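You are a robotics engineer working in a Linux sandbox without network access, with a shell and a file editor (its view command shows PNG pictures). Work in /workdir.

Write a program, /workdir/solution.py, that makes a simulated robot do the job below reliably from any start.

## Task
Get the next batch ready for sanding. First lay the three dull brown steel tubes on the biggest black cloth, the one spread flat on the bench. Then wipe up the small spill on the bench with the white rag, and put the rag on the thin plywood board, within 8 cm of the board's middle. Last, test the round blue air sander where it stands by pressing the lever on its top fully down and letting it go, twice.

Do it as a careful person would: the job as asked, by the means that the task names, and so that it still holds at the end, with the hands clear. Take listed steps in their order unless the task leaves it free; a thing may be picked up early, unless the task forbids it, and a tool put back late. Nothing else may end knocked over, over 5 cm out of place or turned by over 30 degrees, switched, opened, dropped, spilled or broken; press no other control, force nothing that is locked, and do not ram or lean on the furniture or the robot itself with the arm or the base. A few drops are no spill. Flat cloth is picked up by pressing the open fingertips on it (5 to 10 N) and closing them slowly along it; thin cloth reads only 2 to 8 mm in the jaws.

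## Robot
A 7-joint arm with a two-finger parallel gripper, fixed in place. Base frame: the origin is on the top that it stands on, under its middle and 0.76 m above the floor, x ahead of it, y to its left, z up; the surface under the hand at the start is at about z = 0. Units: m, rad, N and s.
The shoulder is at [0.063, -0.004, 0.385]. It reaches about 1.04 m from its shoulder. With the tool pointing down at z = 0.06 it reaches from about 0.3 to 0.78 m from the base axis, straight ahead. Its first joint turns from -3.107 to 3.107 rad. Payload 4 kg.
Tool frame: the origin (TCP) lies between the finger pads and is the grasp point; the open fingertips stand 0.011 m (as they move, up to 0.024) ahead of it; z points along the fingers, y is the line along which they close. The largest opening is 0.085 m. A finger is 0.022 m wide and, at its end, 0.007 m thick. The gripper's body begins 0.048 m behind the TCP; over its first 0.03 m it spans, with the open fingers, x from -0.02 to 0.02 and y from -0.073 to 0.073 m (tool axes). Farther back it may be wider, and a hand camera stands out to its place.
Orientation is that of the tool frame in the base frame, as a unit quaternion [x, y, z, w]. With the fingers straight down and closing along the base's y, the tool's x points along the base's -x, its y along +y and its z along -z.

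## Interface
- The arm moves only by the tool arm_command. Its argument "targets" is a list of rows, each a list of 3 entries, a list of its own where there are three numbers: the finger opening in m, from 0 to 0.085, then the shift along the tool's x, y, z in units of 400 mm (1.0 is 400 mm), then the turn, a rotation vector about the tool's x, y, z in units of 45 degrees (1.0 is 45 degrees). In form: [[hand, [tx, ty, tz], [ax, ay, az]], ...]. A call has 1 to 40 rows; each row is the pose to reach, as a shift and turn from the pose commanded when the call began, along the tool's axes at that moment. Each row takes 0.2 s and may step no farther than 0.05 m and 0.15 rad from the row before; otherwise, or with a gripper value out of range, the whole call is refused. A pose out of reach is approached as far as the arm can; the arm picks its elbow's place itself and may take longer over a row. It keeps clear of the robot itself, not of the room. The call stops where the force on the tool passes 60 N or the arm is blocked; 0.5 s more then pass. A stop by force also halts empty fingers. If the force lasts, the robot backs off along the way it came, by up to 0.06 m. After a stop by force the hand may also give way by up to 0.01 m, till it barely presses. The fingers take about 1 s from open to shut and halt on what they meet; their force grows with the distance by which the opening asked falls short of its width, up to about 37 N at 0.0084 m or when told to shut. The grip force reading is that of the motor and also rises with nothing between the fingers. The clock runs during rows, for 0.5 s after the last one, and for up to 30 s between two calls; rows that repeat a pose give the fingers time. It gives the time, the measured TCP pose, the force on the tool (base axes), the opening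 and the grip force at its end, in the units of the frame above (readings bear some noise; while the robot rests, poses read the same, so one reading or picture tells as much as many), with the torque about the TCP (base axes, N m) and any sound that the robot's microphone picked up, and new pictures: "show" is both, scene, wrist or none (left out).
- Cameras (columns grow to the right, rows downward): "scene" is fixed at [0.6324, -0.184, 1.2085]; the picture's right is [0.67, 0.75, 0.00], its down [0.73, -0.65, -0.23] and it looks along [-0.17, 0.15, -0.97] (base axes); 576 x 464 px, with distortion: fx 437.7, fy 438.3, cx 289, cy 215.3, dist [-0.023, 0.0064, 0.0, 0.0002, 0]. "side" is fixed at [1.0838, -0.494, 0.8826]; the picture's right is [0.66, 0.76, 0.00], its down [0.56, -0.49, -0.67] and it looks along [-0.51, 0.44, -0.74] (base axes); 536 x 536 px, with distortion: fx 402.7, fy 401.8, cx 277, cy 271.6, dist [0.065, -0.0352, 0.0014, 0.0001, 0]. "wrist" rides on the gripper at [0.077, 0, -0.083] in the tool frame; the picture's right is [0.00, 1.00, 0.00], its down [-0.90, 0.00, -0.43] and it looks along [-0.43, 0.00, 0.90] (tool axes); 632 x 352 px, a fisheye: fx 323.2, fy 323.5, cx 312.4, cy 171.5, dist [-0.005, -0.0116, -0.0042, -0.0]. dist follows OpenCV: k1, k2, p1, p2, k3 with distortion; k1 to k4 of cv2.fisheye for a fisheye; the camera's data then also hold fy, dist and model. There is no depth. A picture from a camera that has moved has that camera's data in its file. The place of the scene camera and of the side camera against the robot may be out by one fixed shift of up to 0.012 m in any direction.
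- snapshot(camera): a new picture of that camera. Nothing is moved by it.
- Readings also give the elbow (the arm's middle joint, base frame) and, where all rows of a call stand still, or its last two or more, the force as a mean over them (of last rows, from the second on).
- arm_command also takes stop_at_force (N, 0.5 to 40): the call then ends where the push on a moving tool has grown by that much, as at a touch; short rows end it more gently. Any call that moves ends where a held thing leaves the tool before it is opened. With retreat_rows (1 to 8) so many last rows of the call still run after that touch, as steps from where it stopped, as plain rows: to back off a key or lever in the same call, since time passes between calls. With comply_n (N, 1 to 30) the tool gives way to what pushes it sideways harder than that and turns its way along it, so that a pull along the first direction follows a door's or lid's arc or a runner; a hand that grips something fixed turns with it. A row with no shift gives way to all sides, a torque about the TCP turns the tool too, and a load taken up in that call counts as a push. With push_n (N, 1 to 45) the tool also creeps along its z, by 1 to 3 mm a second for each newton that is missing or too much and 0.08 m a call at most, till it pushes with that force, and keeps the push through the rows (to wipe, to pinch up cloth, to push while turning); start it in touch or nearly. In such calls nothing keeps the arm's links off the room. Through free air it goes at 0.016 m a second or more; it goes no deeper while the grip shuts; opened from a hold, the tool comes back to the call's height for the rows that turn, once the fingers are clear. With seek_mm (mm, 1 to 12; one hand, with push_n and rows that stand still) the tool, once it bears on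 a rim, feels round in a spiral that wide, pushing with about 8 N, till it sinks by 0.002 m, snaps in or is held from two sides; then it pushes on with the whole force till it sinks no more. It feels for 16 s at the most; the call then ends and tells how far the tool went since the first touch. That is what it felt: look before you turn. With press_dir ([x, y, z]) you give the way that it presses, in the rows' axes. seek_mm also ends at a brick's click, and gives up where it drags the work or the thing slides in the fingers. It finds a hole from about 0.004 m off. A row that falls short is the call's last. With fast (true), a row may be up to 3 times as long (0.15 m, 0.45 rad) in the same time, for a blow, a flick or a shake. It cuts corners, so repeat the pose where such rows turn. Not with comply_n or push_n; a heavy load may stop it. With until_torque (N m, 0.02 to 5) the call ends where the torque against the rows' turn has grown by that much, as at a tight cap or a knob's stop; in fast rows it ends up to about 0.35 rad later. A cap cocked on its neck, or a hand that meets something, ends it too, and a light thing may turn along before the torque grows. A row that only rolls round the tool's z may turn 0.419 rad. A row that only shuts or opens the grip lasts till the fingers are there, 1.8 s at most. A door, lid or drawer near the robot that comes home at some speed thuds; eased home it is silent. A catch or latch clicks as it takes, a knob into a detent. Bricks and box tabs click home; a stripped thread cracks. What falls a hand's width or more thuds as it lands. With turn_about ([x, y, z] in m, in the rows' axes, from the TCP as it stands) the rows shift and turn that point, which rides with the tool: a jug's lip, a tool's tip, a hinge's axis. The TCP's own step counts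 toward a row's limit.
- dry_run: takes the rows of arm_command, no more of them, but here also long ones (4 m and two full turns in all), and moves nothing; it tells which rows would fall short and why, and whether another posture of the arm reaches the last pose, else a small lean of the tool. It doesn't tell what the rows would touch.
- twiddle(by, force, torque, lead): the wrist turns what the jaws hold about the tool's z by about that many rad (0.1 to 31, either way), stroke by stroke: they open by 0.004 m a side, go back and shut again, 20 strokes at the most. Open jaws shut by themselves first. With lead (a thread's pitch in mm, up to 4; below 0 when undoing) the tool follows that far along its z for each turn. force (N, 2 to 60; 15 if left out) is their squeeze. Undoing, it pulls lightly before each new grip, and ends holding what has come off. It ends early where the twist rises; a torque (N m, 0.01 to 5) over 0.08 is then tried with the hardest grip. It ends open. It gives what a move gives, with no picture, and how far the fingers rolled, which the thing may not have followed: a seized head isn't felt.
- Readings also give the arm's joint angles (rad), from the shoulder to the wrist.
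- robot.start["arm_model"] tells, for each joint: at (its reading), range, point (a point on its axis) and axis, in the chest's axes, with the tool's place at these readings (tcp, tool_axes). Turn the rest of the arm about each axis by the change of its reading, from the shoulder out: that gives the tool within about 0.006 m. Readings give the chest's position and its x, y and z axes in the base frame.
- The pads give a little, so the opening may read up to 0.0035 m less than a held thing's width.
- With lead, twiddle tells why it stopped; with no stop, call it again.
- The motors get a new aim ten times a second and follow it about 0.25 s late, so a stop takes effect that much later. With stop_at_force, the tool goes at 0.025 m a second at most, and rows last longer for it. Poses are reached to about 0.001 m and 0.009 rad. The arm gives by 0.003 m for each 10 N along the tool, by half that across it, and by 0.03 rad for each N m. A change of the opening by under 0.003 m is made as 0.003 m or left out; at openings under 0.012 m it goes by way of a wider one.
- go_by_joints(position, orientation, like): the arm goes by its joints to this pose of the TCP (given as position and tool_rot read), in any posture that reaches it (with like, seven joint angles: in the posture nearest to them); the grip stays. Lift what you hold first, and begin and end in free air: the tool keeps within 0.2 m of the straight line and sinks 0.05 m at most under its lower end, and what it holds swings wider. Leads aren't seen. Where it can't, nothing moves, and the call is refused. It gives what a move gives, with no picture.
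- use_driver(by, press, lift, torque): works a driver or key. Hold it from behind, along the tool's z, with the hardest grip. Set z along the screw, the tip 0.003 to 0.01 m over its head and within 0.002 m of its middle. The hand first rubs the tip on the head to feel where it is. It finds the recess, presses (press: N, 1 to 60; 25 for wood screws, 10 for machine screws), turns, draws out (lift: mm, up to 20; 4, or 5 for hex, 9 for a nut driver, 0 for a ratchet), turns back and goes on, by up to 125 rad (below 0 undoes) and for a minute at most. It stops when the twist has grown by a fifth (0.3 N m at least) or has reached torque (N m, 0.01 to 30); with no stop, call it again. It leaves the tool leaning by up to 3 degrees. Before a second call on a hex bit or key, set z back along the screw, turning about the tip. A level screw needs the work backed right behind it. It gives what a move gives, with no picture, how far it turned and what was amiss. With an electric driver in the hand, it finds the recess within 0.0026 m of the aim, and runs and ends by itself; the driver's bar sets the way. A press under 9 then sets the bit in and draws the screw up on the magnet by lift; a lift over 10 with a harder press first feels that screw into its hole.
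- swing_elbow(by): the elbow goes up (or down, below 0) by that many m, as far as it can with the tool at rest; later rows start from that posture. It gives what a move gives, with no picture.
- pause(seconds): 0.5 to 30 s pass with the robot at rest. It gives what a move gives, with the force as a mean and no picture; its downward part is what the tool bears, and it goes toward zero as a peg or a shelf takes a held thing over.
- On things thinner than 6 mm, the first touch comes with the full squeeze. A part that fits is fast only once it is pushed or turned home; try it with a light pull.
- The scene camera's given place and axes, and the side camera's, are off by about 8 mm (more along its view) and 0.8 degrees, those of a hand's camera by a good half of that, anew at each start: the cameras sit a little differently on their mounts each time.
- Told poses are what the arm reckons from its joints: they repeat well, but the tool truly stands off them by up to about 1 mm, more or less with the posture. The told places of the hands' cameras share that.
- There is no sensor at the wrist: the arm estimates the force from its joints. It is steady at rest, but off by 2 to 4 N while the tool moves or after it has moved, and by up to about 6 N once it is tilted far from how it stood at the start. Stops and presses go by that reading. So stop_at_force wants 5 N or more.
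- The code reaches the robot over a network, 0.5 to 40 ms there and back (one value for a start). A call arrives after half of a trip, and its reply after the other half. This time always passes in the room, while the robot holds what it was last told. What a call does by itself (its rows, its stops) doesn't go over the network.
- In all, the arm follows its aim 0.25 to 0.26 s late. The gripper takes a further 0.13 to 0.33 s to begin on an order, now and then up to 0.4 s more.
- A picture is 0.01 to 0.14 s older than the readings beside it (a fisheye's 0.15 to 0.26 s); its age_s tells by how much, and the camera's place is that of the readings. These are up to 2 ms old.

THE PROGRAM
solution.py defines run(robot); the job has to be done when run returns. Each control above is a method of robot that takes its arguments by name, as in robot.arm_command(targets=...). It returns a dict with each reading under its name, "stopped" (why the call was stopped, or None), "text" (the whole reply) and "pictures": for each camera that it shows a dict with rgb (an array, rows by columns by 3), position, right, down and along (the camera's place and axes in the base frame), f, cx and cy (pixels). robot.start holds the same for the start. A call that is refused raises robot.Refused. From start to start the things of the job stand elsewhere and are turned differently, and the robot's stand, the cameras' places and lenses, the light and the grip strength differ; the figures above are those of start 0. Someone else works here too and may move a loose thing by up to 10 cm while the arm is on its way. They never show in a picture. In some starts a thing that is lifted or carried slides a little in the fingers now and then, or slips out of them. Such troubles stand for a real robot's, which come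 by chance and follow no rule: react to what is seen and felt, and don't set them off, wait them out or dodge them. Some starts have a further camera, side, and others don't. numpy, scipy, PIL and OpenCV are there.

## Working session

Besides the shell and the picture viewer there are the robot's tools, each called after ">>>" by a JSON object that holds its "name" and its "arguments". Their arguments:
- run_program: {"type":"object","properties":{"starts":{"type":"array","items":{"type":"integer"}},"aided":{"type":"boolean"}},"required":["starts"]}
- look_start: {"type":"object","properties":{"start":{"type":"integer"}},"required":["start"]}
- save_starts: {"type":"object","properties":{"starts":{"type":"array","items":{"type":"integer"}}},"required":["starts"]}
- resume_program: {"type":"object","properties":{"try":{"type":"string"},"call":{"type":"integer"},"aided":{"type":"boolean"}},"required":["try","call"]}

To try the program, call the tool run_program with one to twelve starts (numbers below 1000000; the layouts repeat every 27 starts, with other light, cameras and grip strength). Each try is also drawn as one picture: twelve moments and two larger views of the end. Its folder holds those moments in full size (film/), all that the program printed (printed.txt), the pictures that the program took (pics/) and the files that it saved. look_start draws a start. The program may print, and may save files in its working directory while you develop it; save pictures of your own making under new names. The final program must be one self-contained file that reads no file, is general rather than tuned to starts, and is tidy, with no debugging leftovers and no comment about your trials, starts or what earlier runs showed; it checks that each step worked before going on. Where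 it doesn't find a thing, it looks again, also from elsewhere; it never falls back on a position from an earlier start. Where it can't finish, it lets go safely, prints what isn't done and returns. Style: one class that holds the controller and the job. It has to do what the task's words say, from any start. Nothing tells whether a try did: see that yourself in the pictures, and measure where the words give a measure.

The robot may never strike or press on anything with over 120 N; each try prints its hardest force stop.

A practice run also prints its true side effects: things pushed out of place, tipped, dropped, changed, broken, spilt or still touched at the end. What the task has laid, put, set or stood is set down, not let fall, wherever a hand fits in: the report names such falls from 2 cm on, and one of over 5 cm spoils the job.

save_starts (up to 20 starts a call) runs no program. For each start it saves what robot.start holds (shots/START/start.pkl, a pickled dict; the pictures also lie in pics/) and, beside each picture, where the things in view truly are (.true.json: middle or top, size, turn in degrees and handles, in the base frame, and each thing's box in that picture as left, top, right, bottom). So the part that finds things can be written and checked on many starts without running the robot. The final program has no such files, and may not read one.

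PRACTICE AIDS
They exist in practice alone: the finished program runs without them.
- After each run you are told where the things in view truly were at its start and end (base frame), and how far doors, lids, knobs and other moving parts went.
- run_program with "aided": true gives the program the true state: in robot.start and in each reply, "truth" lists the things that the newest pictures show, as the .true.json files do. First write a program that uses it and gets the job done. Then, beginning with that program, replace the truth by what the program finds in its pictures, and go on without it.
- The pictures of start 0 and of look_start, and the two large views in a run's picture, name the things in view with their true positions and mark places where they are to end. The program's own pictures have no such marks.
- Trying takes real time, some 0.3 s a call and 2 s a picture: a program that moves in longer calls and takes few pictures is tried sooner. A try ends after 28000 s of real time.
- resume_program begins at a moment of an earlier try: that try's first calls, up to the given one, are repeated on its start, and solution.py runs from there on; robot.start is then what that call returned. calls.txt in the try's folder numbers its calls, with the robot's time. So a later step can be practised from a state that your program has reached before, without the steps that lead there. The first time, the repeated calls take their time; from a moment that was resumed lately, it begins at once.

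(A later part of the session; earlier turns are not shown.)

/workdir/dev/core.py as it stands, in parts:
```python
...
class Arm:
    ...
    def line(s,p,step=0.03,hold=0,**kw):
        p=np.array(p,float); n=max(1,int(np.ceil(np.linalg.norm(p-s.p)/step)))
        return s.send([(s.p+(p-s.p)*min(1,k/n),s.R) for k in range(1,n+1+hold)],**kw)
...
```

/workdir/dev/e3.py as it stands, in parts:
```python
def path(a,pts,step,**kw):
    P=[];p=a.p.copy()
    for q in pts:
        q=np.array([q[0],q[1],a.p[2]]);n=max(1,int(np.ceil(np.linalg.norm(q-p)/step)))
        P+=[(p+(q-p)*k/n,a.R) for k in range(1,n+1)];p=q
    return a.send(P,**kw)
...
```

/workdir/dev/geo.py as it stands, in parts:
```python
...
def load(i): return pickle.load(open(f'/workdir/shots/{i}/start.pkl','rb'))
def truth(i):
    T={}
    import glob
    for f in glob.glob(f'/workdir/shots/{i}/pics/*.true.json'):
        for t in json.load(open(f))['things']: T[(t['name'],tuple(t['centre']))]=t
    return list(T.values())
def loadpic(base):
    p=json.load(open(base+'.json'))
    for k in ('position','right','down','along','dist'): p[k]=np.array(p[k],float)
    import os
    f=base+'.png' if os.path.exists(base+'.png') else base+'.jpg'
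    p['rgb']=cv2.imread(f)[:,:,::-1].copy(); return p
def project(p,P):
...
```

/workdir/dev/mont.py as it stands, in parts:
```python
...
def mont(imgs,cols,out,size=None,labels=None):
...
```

View /workdir/view/a.jpg

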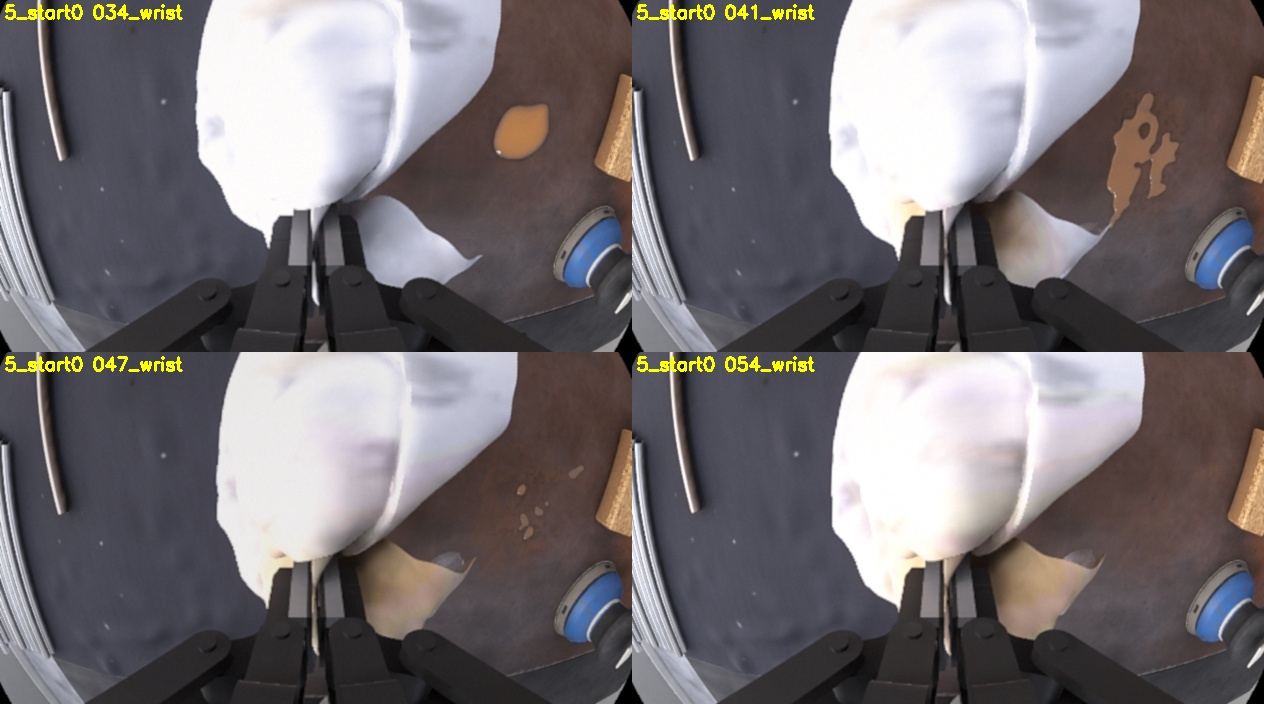

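```bash
cd /workdir; cat >> dev/geo.py <<'E'
def bench(i):
    """map from layout-0 base coords to this start's base coords"""
    L=[t for t in truth(i%27) if t['name']=='sander lever'][0]
    a=np.arctan2(L['axis'][1],L['axis'][0])-np.pi; a=np.round(a/(np.pi/4))*np.pi/4
    R=np.array([[np.cos(a),-np.sin(a),0],[np.sin(a),np.cos(a),0],[0,0,1]])
    t=np.array(L['centre'])-R@[0.18,-0.271,0.107]
    return lambda P:np.asarray(P,float)@R.T+t
E
python3 - <<'E'
import sys; sys.path.insert(0,'dev')
from geo import *; from mont import mont
X,Y=np.meshgrid(np.arange(-0.2,1.3,0.002),np.arange(-0.8,1.0,0.002),indexing='ij')
S=[]
pts=dict(cloth=(0.55,0.38),cloth2=(0.2,0.3),grey=(0.15,-0.08),brown=(0.42,-0.13),tan=(0.6,0.05),red=(1.0,-0.1),purple=(0.9,0.6),strip=(-0.02,-0.35),rag=(0.31,0.12),spill=(0.337,-0.078),cork=(0.35,-0.24),ply=None,pile=(0.25,0.6),other=(0.4,0.8),small=(0.72,0.6))
V={k:[] for k in pts}
for i in range(40):
    s=load(i);B=bench(i)
    for c,p in s['pictures'].items():
        if c=='scene':
            uv=project(p,B(np.stack([X,Y,0*X],-1))).astype(np.float32)
            S.append(cv2.remap(p['rgb'],uv[...,0],uv[...,1],cv2.INTER_LINEAR))
        lab=cv2.cvtColor(cv2.blur(p['rgb'],(5,5)).astype(np.float32)/255,cv2.COLOR_RGB2Lab)
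        for k,q in pts.items():
            P=B([*q,0.01]) if q else [t['centre'] for t in truth(i) if t['name'].startswith('ply')][0]
            u,v=project(p,P).round().astype(int)
            if 0<=u<lab.shape[1] and 0<=v<(lab.shape[0] if c!='wrist' else 215):V[k].append((c=='wrist',*lab[v,u]))
np.set_printoptions(linewidth=200,suppress=True)
for k,v in V.items():
    v=np.array(v)
    for w in (0,1):
        if (v[:,0]==w).sum()>3: print(f'{k:7s}',w,(v[:,0]==w).sum(),*[np.percentile(v[v[:,0]==w,j],[3,20,50,80,97]).round(0) for j in (1,2,3)])
S=np.array(S);M=np.zeros(S.shape[1:],np.uint8)
for r in range(0,750,50):
    a=S[:,r:r+50].astype(np.float32);a[a.sum(-1)==0]=np.nan;M[r:r+50]=np.nan_to_num(np.nanmedian(a,0))
M=M[:,:,::-1].copy()
for k in range(0,900,100): cv2.line(M,(k,0),(k,12),(0,255,0),1);cv2.line(M,(0,k),(12,k),(0,255,0),1)
cv2.imwrite('view/a.jpg',M)
E
```

```text
cloth   0 80 [14. 25. 27. 30. 53.] [0. 1. 2. 3. 3.] [-9. -7. -5. -4.  1.]
cloth   1 20 [26. 32. 34. 36. 41.] [1. 2. 2. 3. 3.] [-8. -7. -5. -4. -2.]
cloth2  0 80 [21. 24. 27. 29. 54.] [0. 1. 2. 3. 3.] [-7. -6. -5. -4.  0.]
cloth2  1 8 [24. 27. 31. 32. 33.] [1. 2. 2. 2. 3.] [-9. -9. -6. -5. -5.]
grey    0 80 [20. 27. 32. 38. 84.] [0. 2. 2. 3. 5.] [-4. -2. -1.  1.  4.]
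grey    1 4 [35. 40. 45. 47. 47.] [2. 2. 3. 3. 4.] [-4. -4. -1.  1.  3.]
brown   0 80 [26. 29. 31. 35. 54.] [ 2.  7.  8.  9. 11.] [ 2.  6.  7.  9. 12.]
brown   1 32 [28. 31. 36. 41. 43.] [ 7.  8.  9. 10. 11.] [ 6.  7.  8.  9. 13.]
tan     0 80 [29. 32. 37. 41. 51.] [ 4.  6.  8.  9. 11.] [ 2.  6.  8. 10. 12.]
tan     1 22 [29. 36. 38. 42. 45.] [ 7.  8.  9.  9. 11.] [ 5.  6.  7.  9. 11.]
red     0 77 [23. 32. 35. 38. 42.] [15. 20. 22. 24. 27.] [16. 21. 23. 26. 28.]
purple  0 36 [25. 29. 32. 35. 45.] [ 5.  6.  7.  8. 10.] [2. 3. 5. 6. 8.]
strip   0 77 [19. 21. 24. 28. 77.] [-1.  0.  1.  1.  3.] [-5. -3. -2. -0.  2.]
rag     0 80 [57. 65. 75. 82. 92.] [-1.  0.  1.  3.  4.] [-10.  -8.  -5.  -2.   2.]
rag     1 22 [63. 72. 85. 91. 95.] [-1.  0.  1.  2.  3.] [-8. -6. -5. -2. -0.]
spill   0 80 [32. 47. 51. 56. 65.] [ 8. 13. 15. 17. 20.] [ 8. 27. 33. 35. 39.]
spill   1 24 [49. 53. 59. 64. 67.] [12. 14. 17. 18. 21.] [29. 34. 36. 39. 44.]
cork    0 80 [34. 56. 61. 64. 79.] [ 1.  7.  9. 11. 14.] [-2. 25. 28. 30. 34.]
cork    1 20 [61. 64. 68. 73. 78.] [ 5.  8. 10. 11. 13.] [27. 29. 31. 33. 37.]
ply     0 80 [54. 59. 62. 66. 70.] [ 7. 10. 12. 14. 17.] [27. 34. 36. 38. 42.]
ply     1 26 [57. 63. 68. 72. 76.] [ 9. 11. 13. 15. 18.] [33. 36. 38. 40. 44.]
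pile    0 66 [37. 55. 67. 78. 88.] [-2. -0.  1.  1.  3.] [-7. -5. -2.  0.  3.]
pile    1 7 [57. 64. 78. 85. 90.] [-2. -0.  0.  0.  1.] [-6. -5. -4. -3. -2.]
other   0 40 [ 9. 12. 13. 16. 20.] [-1. -1. -0.  0.  2.] [-8. -8. -6. -5. -4.]
other   1 5 [15. 18. 19. 24. 25.] [-1. -0. -0. -0.  0.] [-11.  -9.  -7.  -7.  -6.]
small   0 53 [ 7.  9. 10. 13. 71.] [-0.  0.  1.  1.  2.] [-6. -5. -4. -3. -1.]
```

View /workdir/view/a.jpg

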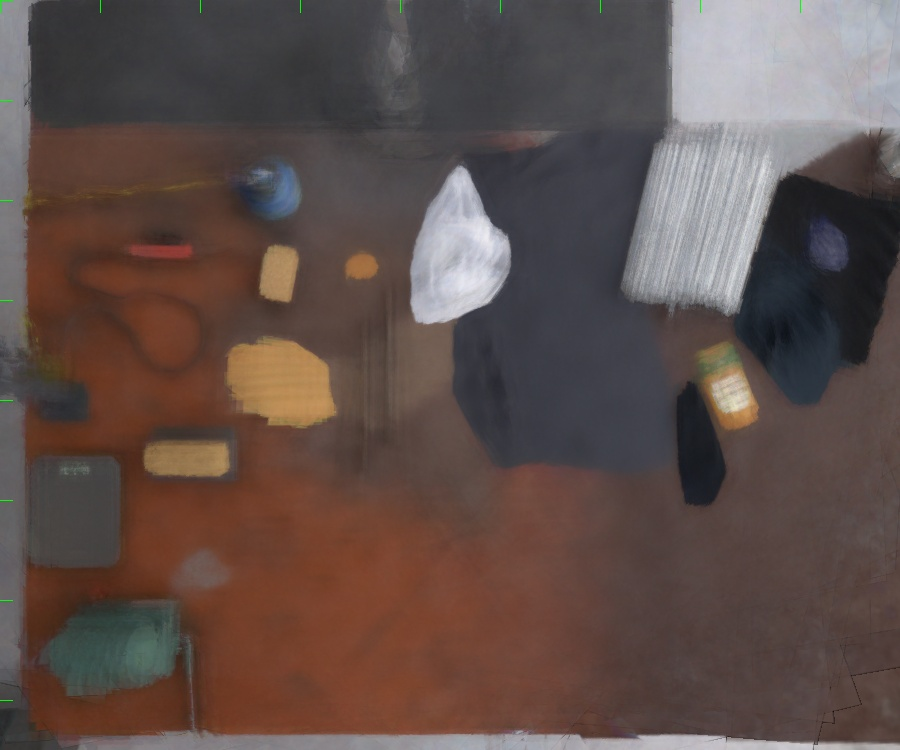

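```bash
cd /workdir; cat > dev/truecam.py <<'E'
from geo import *
from scipy.optimize import least_squares
from scipy.spatial.transform import Rotation as Rot
def shifted(p,Rt,x):
    q=dict(p);q['position']=p['position']+Rt.apply(x[:3]);r=Rot.from_rotvec(Rt.apply(x[3:]))
    for k in('right','down','along'):q[k]=r.apply(p[k])
    return q
def truecam(i):
    s=load(i);p=s['pictures']['wrist'];Rt=Rot.from_quat(s['tool_rot'])
    T=[t for t in json.load(open(f'/workdir/shots/{i}/pics/000_wrist.true.json'))['things'] if 'box' in t and t['name'] in('dull steel tube','sanding block','plywood offcut')]
    C=[np.array(t['centre'])+Rot.from_euler('z',t['yaw'],degrees=True).apply(np.array([[a,b,c] for a in(-.5,.5) for b in(-.5,.5) for c in(-.5,.5)])*t['size']) for t in T]
    def f(x):
        q=shifted(p,Rt,x);r=[x[:3]/0.004*.5,x[3:]/0.006*.5]
        for t,c in zip(T,C):
            uv=project(q,c)
            if project(p,c).min()>-200:r.append(np.clip(np.r_[uv.min(0),uv.max(0)]-t['box'],-50,50))
        return np.concatenate(r)
    o=least_squares(f,np.zeros(6),loss='soft_l1',x_scale=0.001);return o.x,np.abs(o.fun[6:]).mean() if len(o.fun)>6 else -1,(len(o.fun)-6)//4
E
python3 - <<'E'
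import sys; sys.path.insert(0,'dev')
from truecam import *; from mont import mont
np.set_printoptions(suppress=True,linewidth=150)
ims=[]
for i in [1,2,3,14]:
    x,e,n=truecam(i);print(i,(x*1000).round(1),e,n)
    s=load(i);Rt=Rot.from_quat(s['tool_rot']);p=s['pictures']['wrist'];q=shifted(p,Rt,x)
    im=cv2.resize((255*(p['rgb'][190:,30:600,::-1]/255)**.6).astype(np.uint8),None,fx=2.4,fy=2.4,interpolation=cv2.INTER_CUBIC)
    for cam,col in((p,(0,0,255)),(q,(0,255,0))):
        for sg in(-1,1):
            for P in([.011,.0426,.011],[-.011,.0426,.011],[.011,.0496,.011],[.011,.0426,-.026],[-.011,.0426,-.026]):
                u,v=project(cam,np.array(s['position'])+Rt.apply(np.array(P)*[1,sg,1]))
                cv2.circle(im,(int((u-30+.5)*2.4),int((v-190+.5)*2.4)),2,col,-1)
    ims.append(im)
mont(ims[:3],1,'view/a.jpg')
E
```

```text
1 [  1.   -1.  -13.   -0.7   6.2   6.5] 1.6415531556129195 5
2 [  3.8  -5.5  -5.2  -8.1 -14.9 -13. ] 3.9561656686309403 4
3 [  1.2   1.5  -1.7   7.8  -5.5 -11.7] 3.1530878731260104 5
14 [-3.3  0.9 -1.3  0.3  2.9 -2.5] 6.365523302468295 5
```

View /workdir/view/a.jpg

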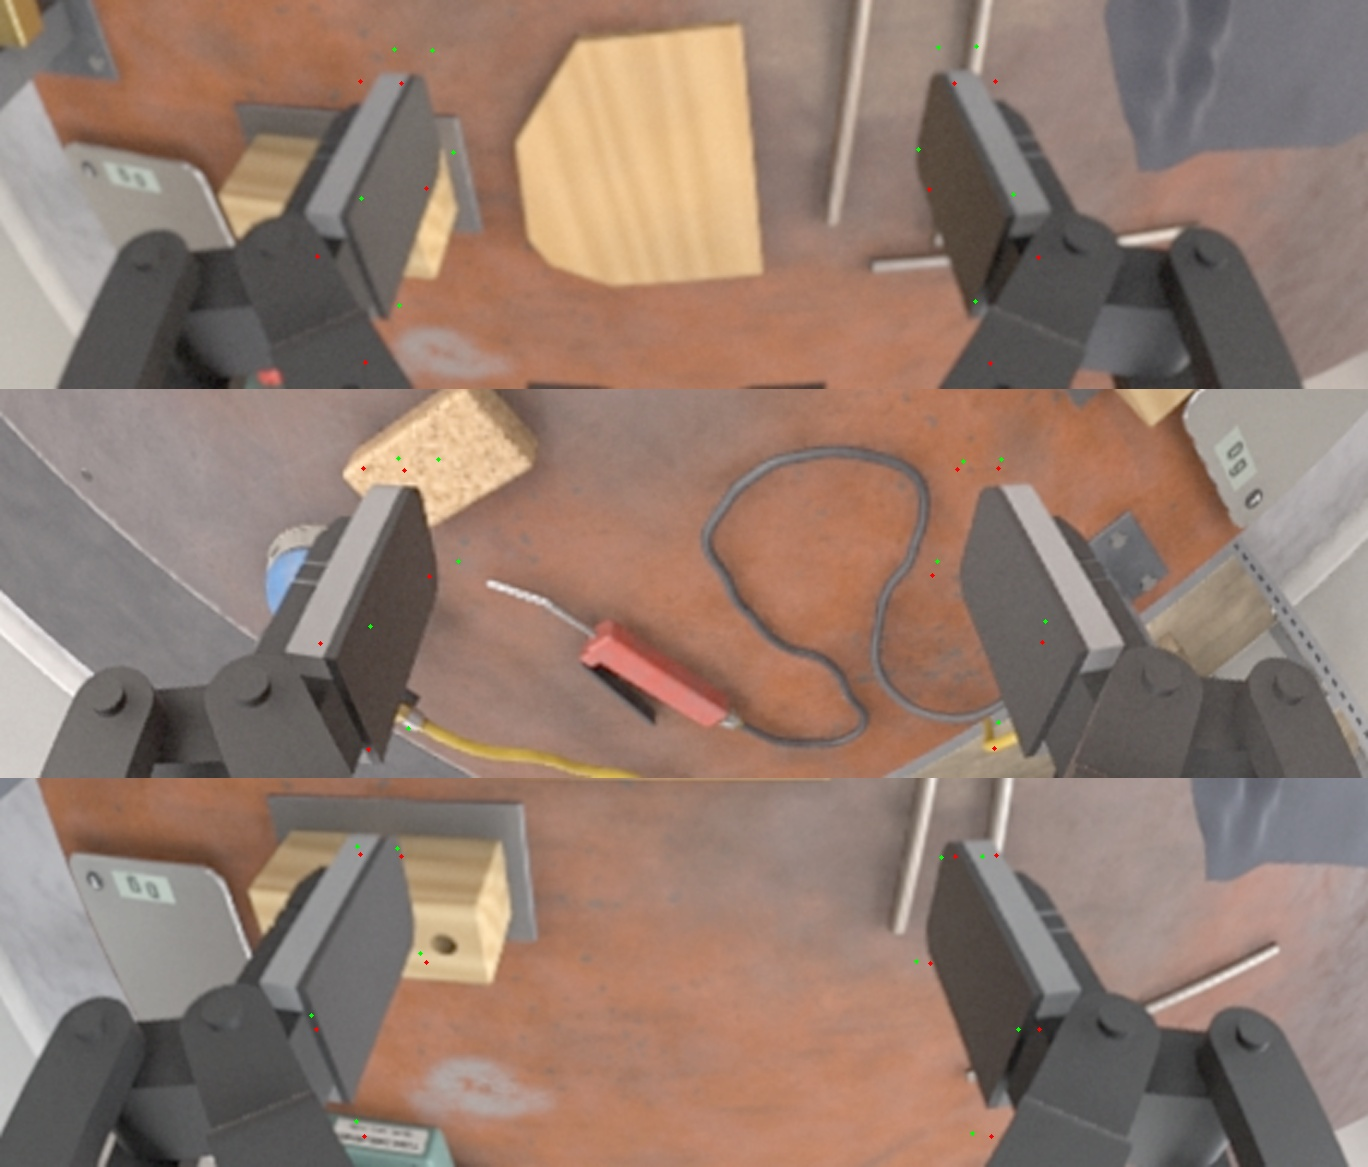

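```bash
cd /workdir; cat > dev/fing.py <<'E'
import sys; sys.path.insert(0,'dev')
from geo import *; from mont import mont
from scipy.spatial.transform import Rotation as Rot
from scipy import ndimage
import itertools,time
np.set_printoptions(suppress=True,linewidth=150)
def fit(s,Y=0.0425,Z=0.011,X=0.011):
    p=s['pictures']['wrist'];Rt=Rot.from_quat(s['tool_rot']);pos=np.array(s['position'])
    g=cv2.GaussianBlur(np.log(p['rgb'].mean(2)+15).astype(np.float32),(0,0),0.8)
    t=np.linspace(0.1,0.9,10)[:,None];ins=[];outs=[];e=0.0009
    for sg in(-1,1):
        for a,b,n in(([X,Z-.024],[X,Z],[1,0]),([X,Z],[-X,Z],[0,1]),([-X,Z],[-X,Z-.02],[-1,0])):
            q=np.array(a)*(1-t)+np.array(b)*t
            for L,k in((ins,-e),(outs,e)):
                r=q+k*np.array(n)*1.5;L.append(np.c_[r[:,0],np.full(len(r),sg*Y),r[:,1]])
    P=np.array([np.concatenate(ins),np.concatenate(outs)])
    best=np.zeros(3)
    for span,n in((0.010,21),(0.001,9)):
        G=best+np.array(list(itertools.product(np.linspace(-span,span,n),repeat=3)))
        uv=project(p,pos+(P[None]-G[:,None,None])@Rt.as_matrix().T)
        v=ndimage.map_coordinates(g,[uv[...,1],uv[...,0]],order=1,mode='nearest')
        sc=np.tanh((v[:,1]-v[:,0])/0.6).mean(1);best=G[sc.argmax()]
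    return best,sc.max(),uv[sc.argmax()]
if __name__=='__main__':
  S=[load(i) for i in range(40)]
  for X in(0.0105,0.011,0.0115):
    t=time.time();r=[fit(s,X=X) for s in S];B=np.array([a[0] for a in r])*1000
    print(X,B.mean(0).round(1),B.std(0).round(1),np.abs(B).max(0),np.percentile([a[1] for a in r],[0,10,50]).round(3),(time.time()-t)/40)
  ims=[]
  for i in np.argsort([a[1] for a in r])[:4]:
    im=cv2.resize((255*(S[i]['pictures']['wrist']['rgb'][190:,130:510,::-1]/255)**.6).astype(np.uint8),None,fx=1.7,fy=1.7)
    for u,v in r[i][2].mean(0): cv2.circle(im,(int((u-130+.5)*1.7),int((v-190+.5)*1.7)),1,(0,255,0),-1)
    ims.append(im)
  mont(ims,2,'view/a.jpg')
E
python3 dev/fing.py
```

```text
0.0105 [-3.   1.   0.7] [3.  3.2 4.5] [ 8.5   9.25 11.  ] [0.415 0.474 0.528] 0.10508344769477844
0.011 [-2.4  0.8  0.3] [2.9 3.2 4.5] [ 8.  9. 11.] [0.415 0.509 0.564] 0.1019436776638031
0.0115 [-2.2  0.8  0.3] [2.9 3.2 4.5] [ 7.75  9.   11.  ] [0.415 0.542 0.589] 0.0994705855846405
```

View /workdir/view/a.jpg

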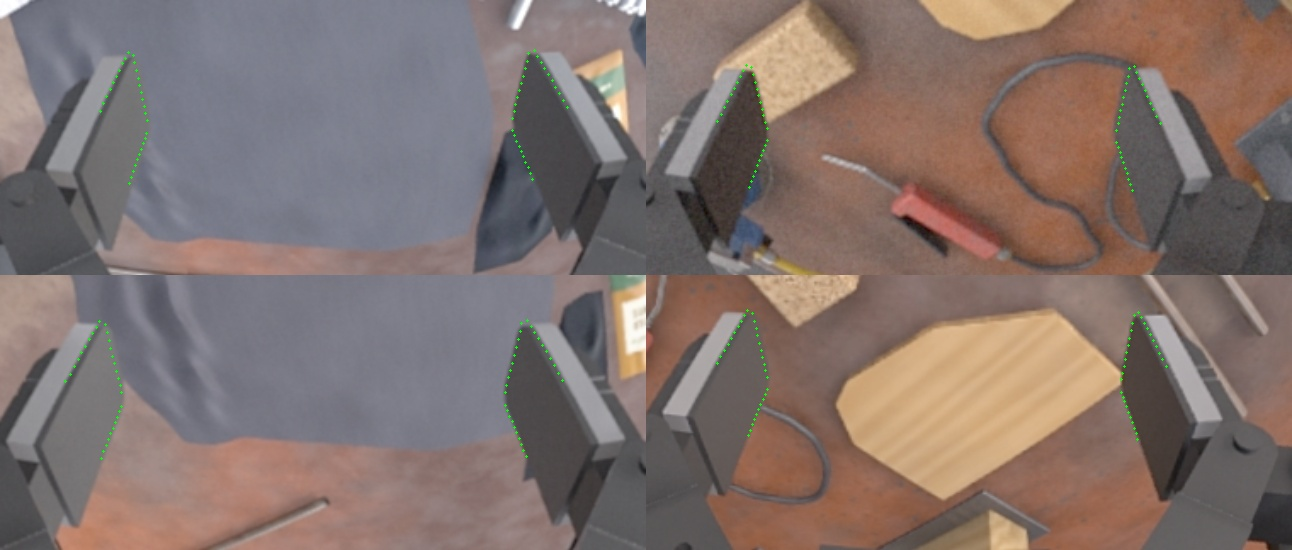

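```bash
cd /workdir; python3 - <<'E'
import sys; sys.path.insert(0,'dev')
from geo import *; from mont import mont
ims=[];lab=[]
def strip(p,t):
    a=np.radians(t['yaw']);d=np.array([np.cos(a),np.sin(a),0]);n=np.array([-d[1],d[0],0])
    V,U=np.meshgrid(np.arange(-.04,.04,.001),np.arange(-.2,.2,.001),indexing='ij')
    uv=project(p,np.array(t['centre'])+U[...,None]*d+V[...,None]*n).astype(np.float32)
    return cv2.remap(p['rgb'],uv[...,0],uv[...,1],cv2.INTER_CUBIC)[:,:,::-1].copy()
for i in (0,2,3,7,14,17,34,39):
    s=load(i)
    for c in('scene','side'):
        for t in truth(i):
            if t['name'].startswith('dull'):ims.append(strip(s['pictures'][c],t));lab.append(f'{i}{c[:2]}')
for k in('002','004','006','007'):
    for t in truth(0):
        if t['name'].startswith('dull'):ims.append(strip(loadpic(f'runs/003_start0/pics/{k}_wrist'),t));lab.append(k)
mont(ims,4,'view/a.jpg',labels=lab)
E
```

```text
(no output)
```

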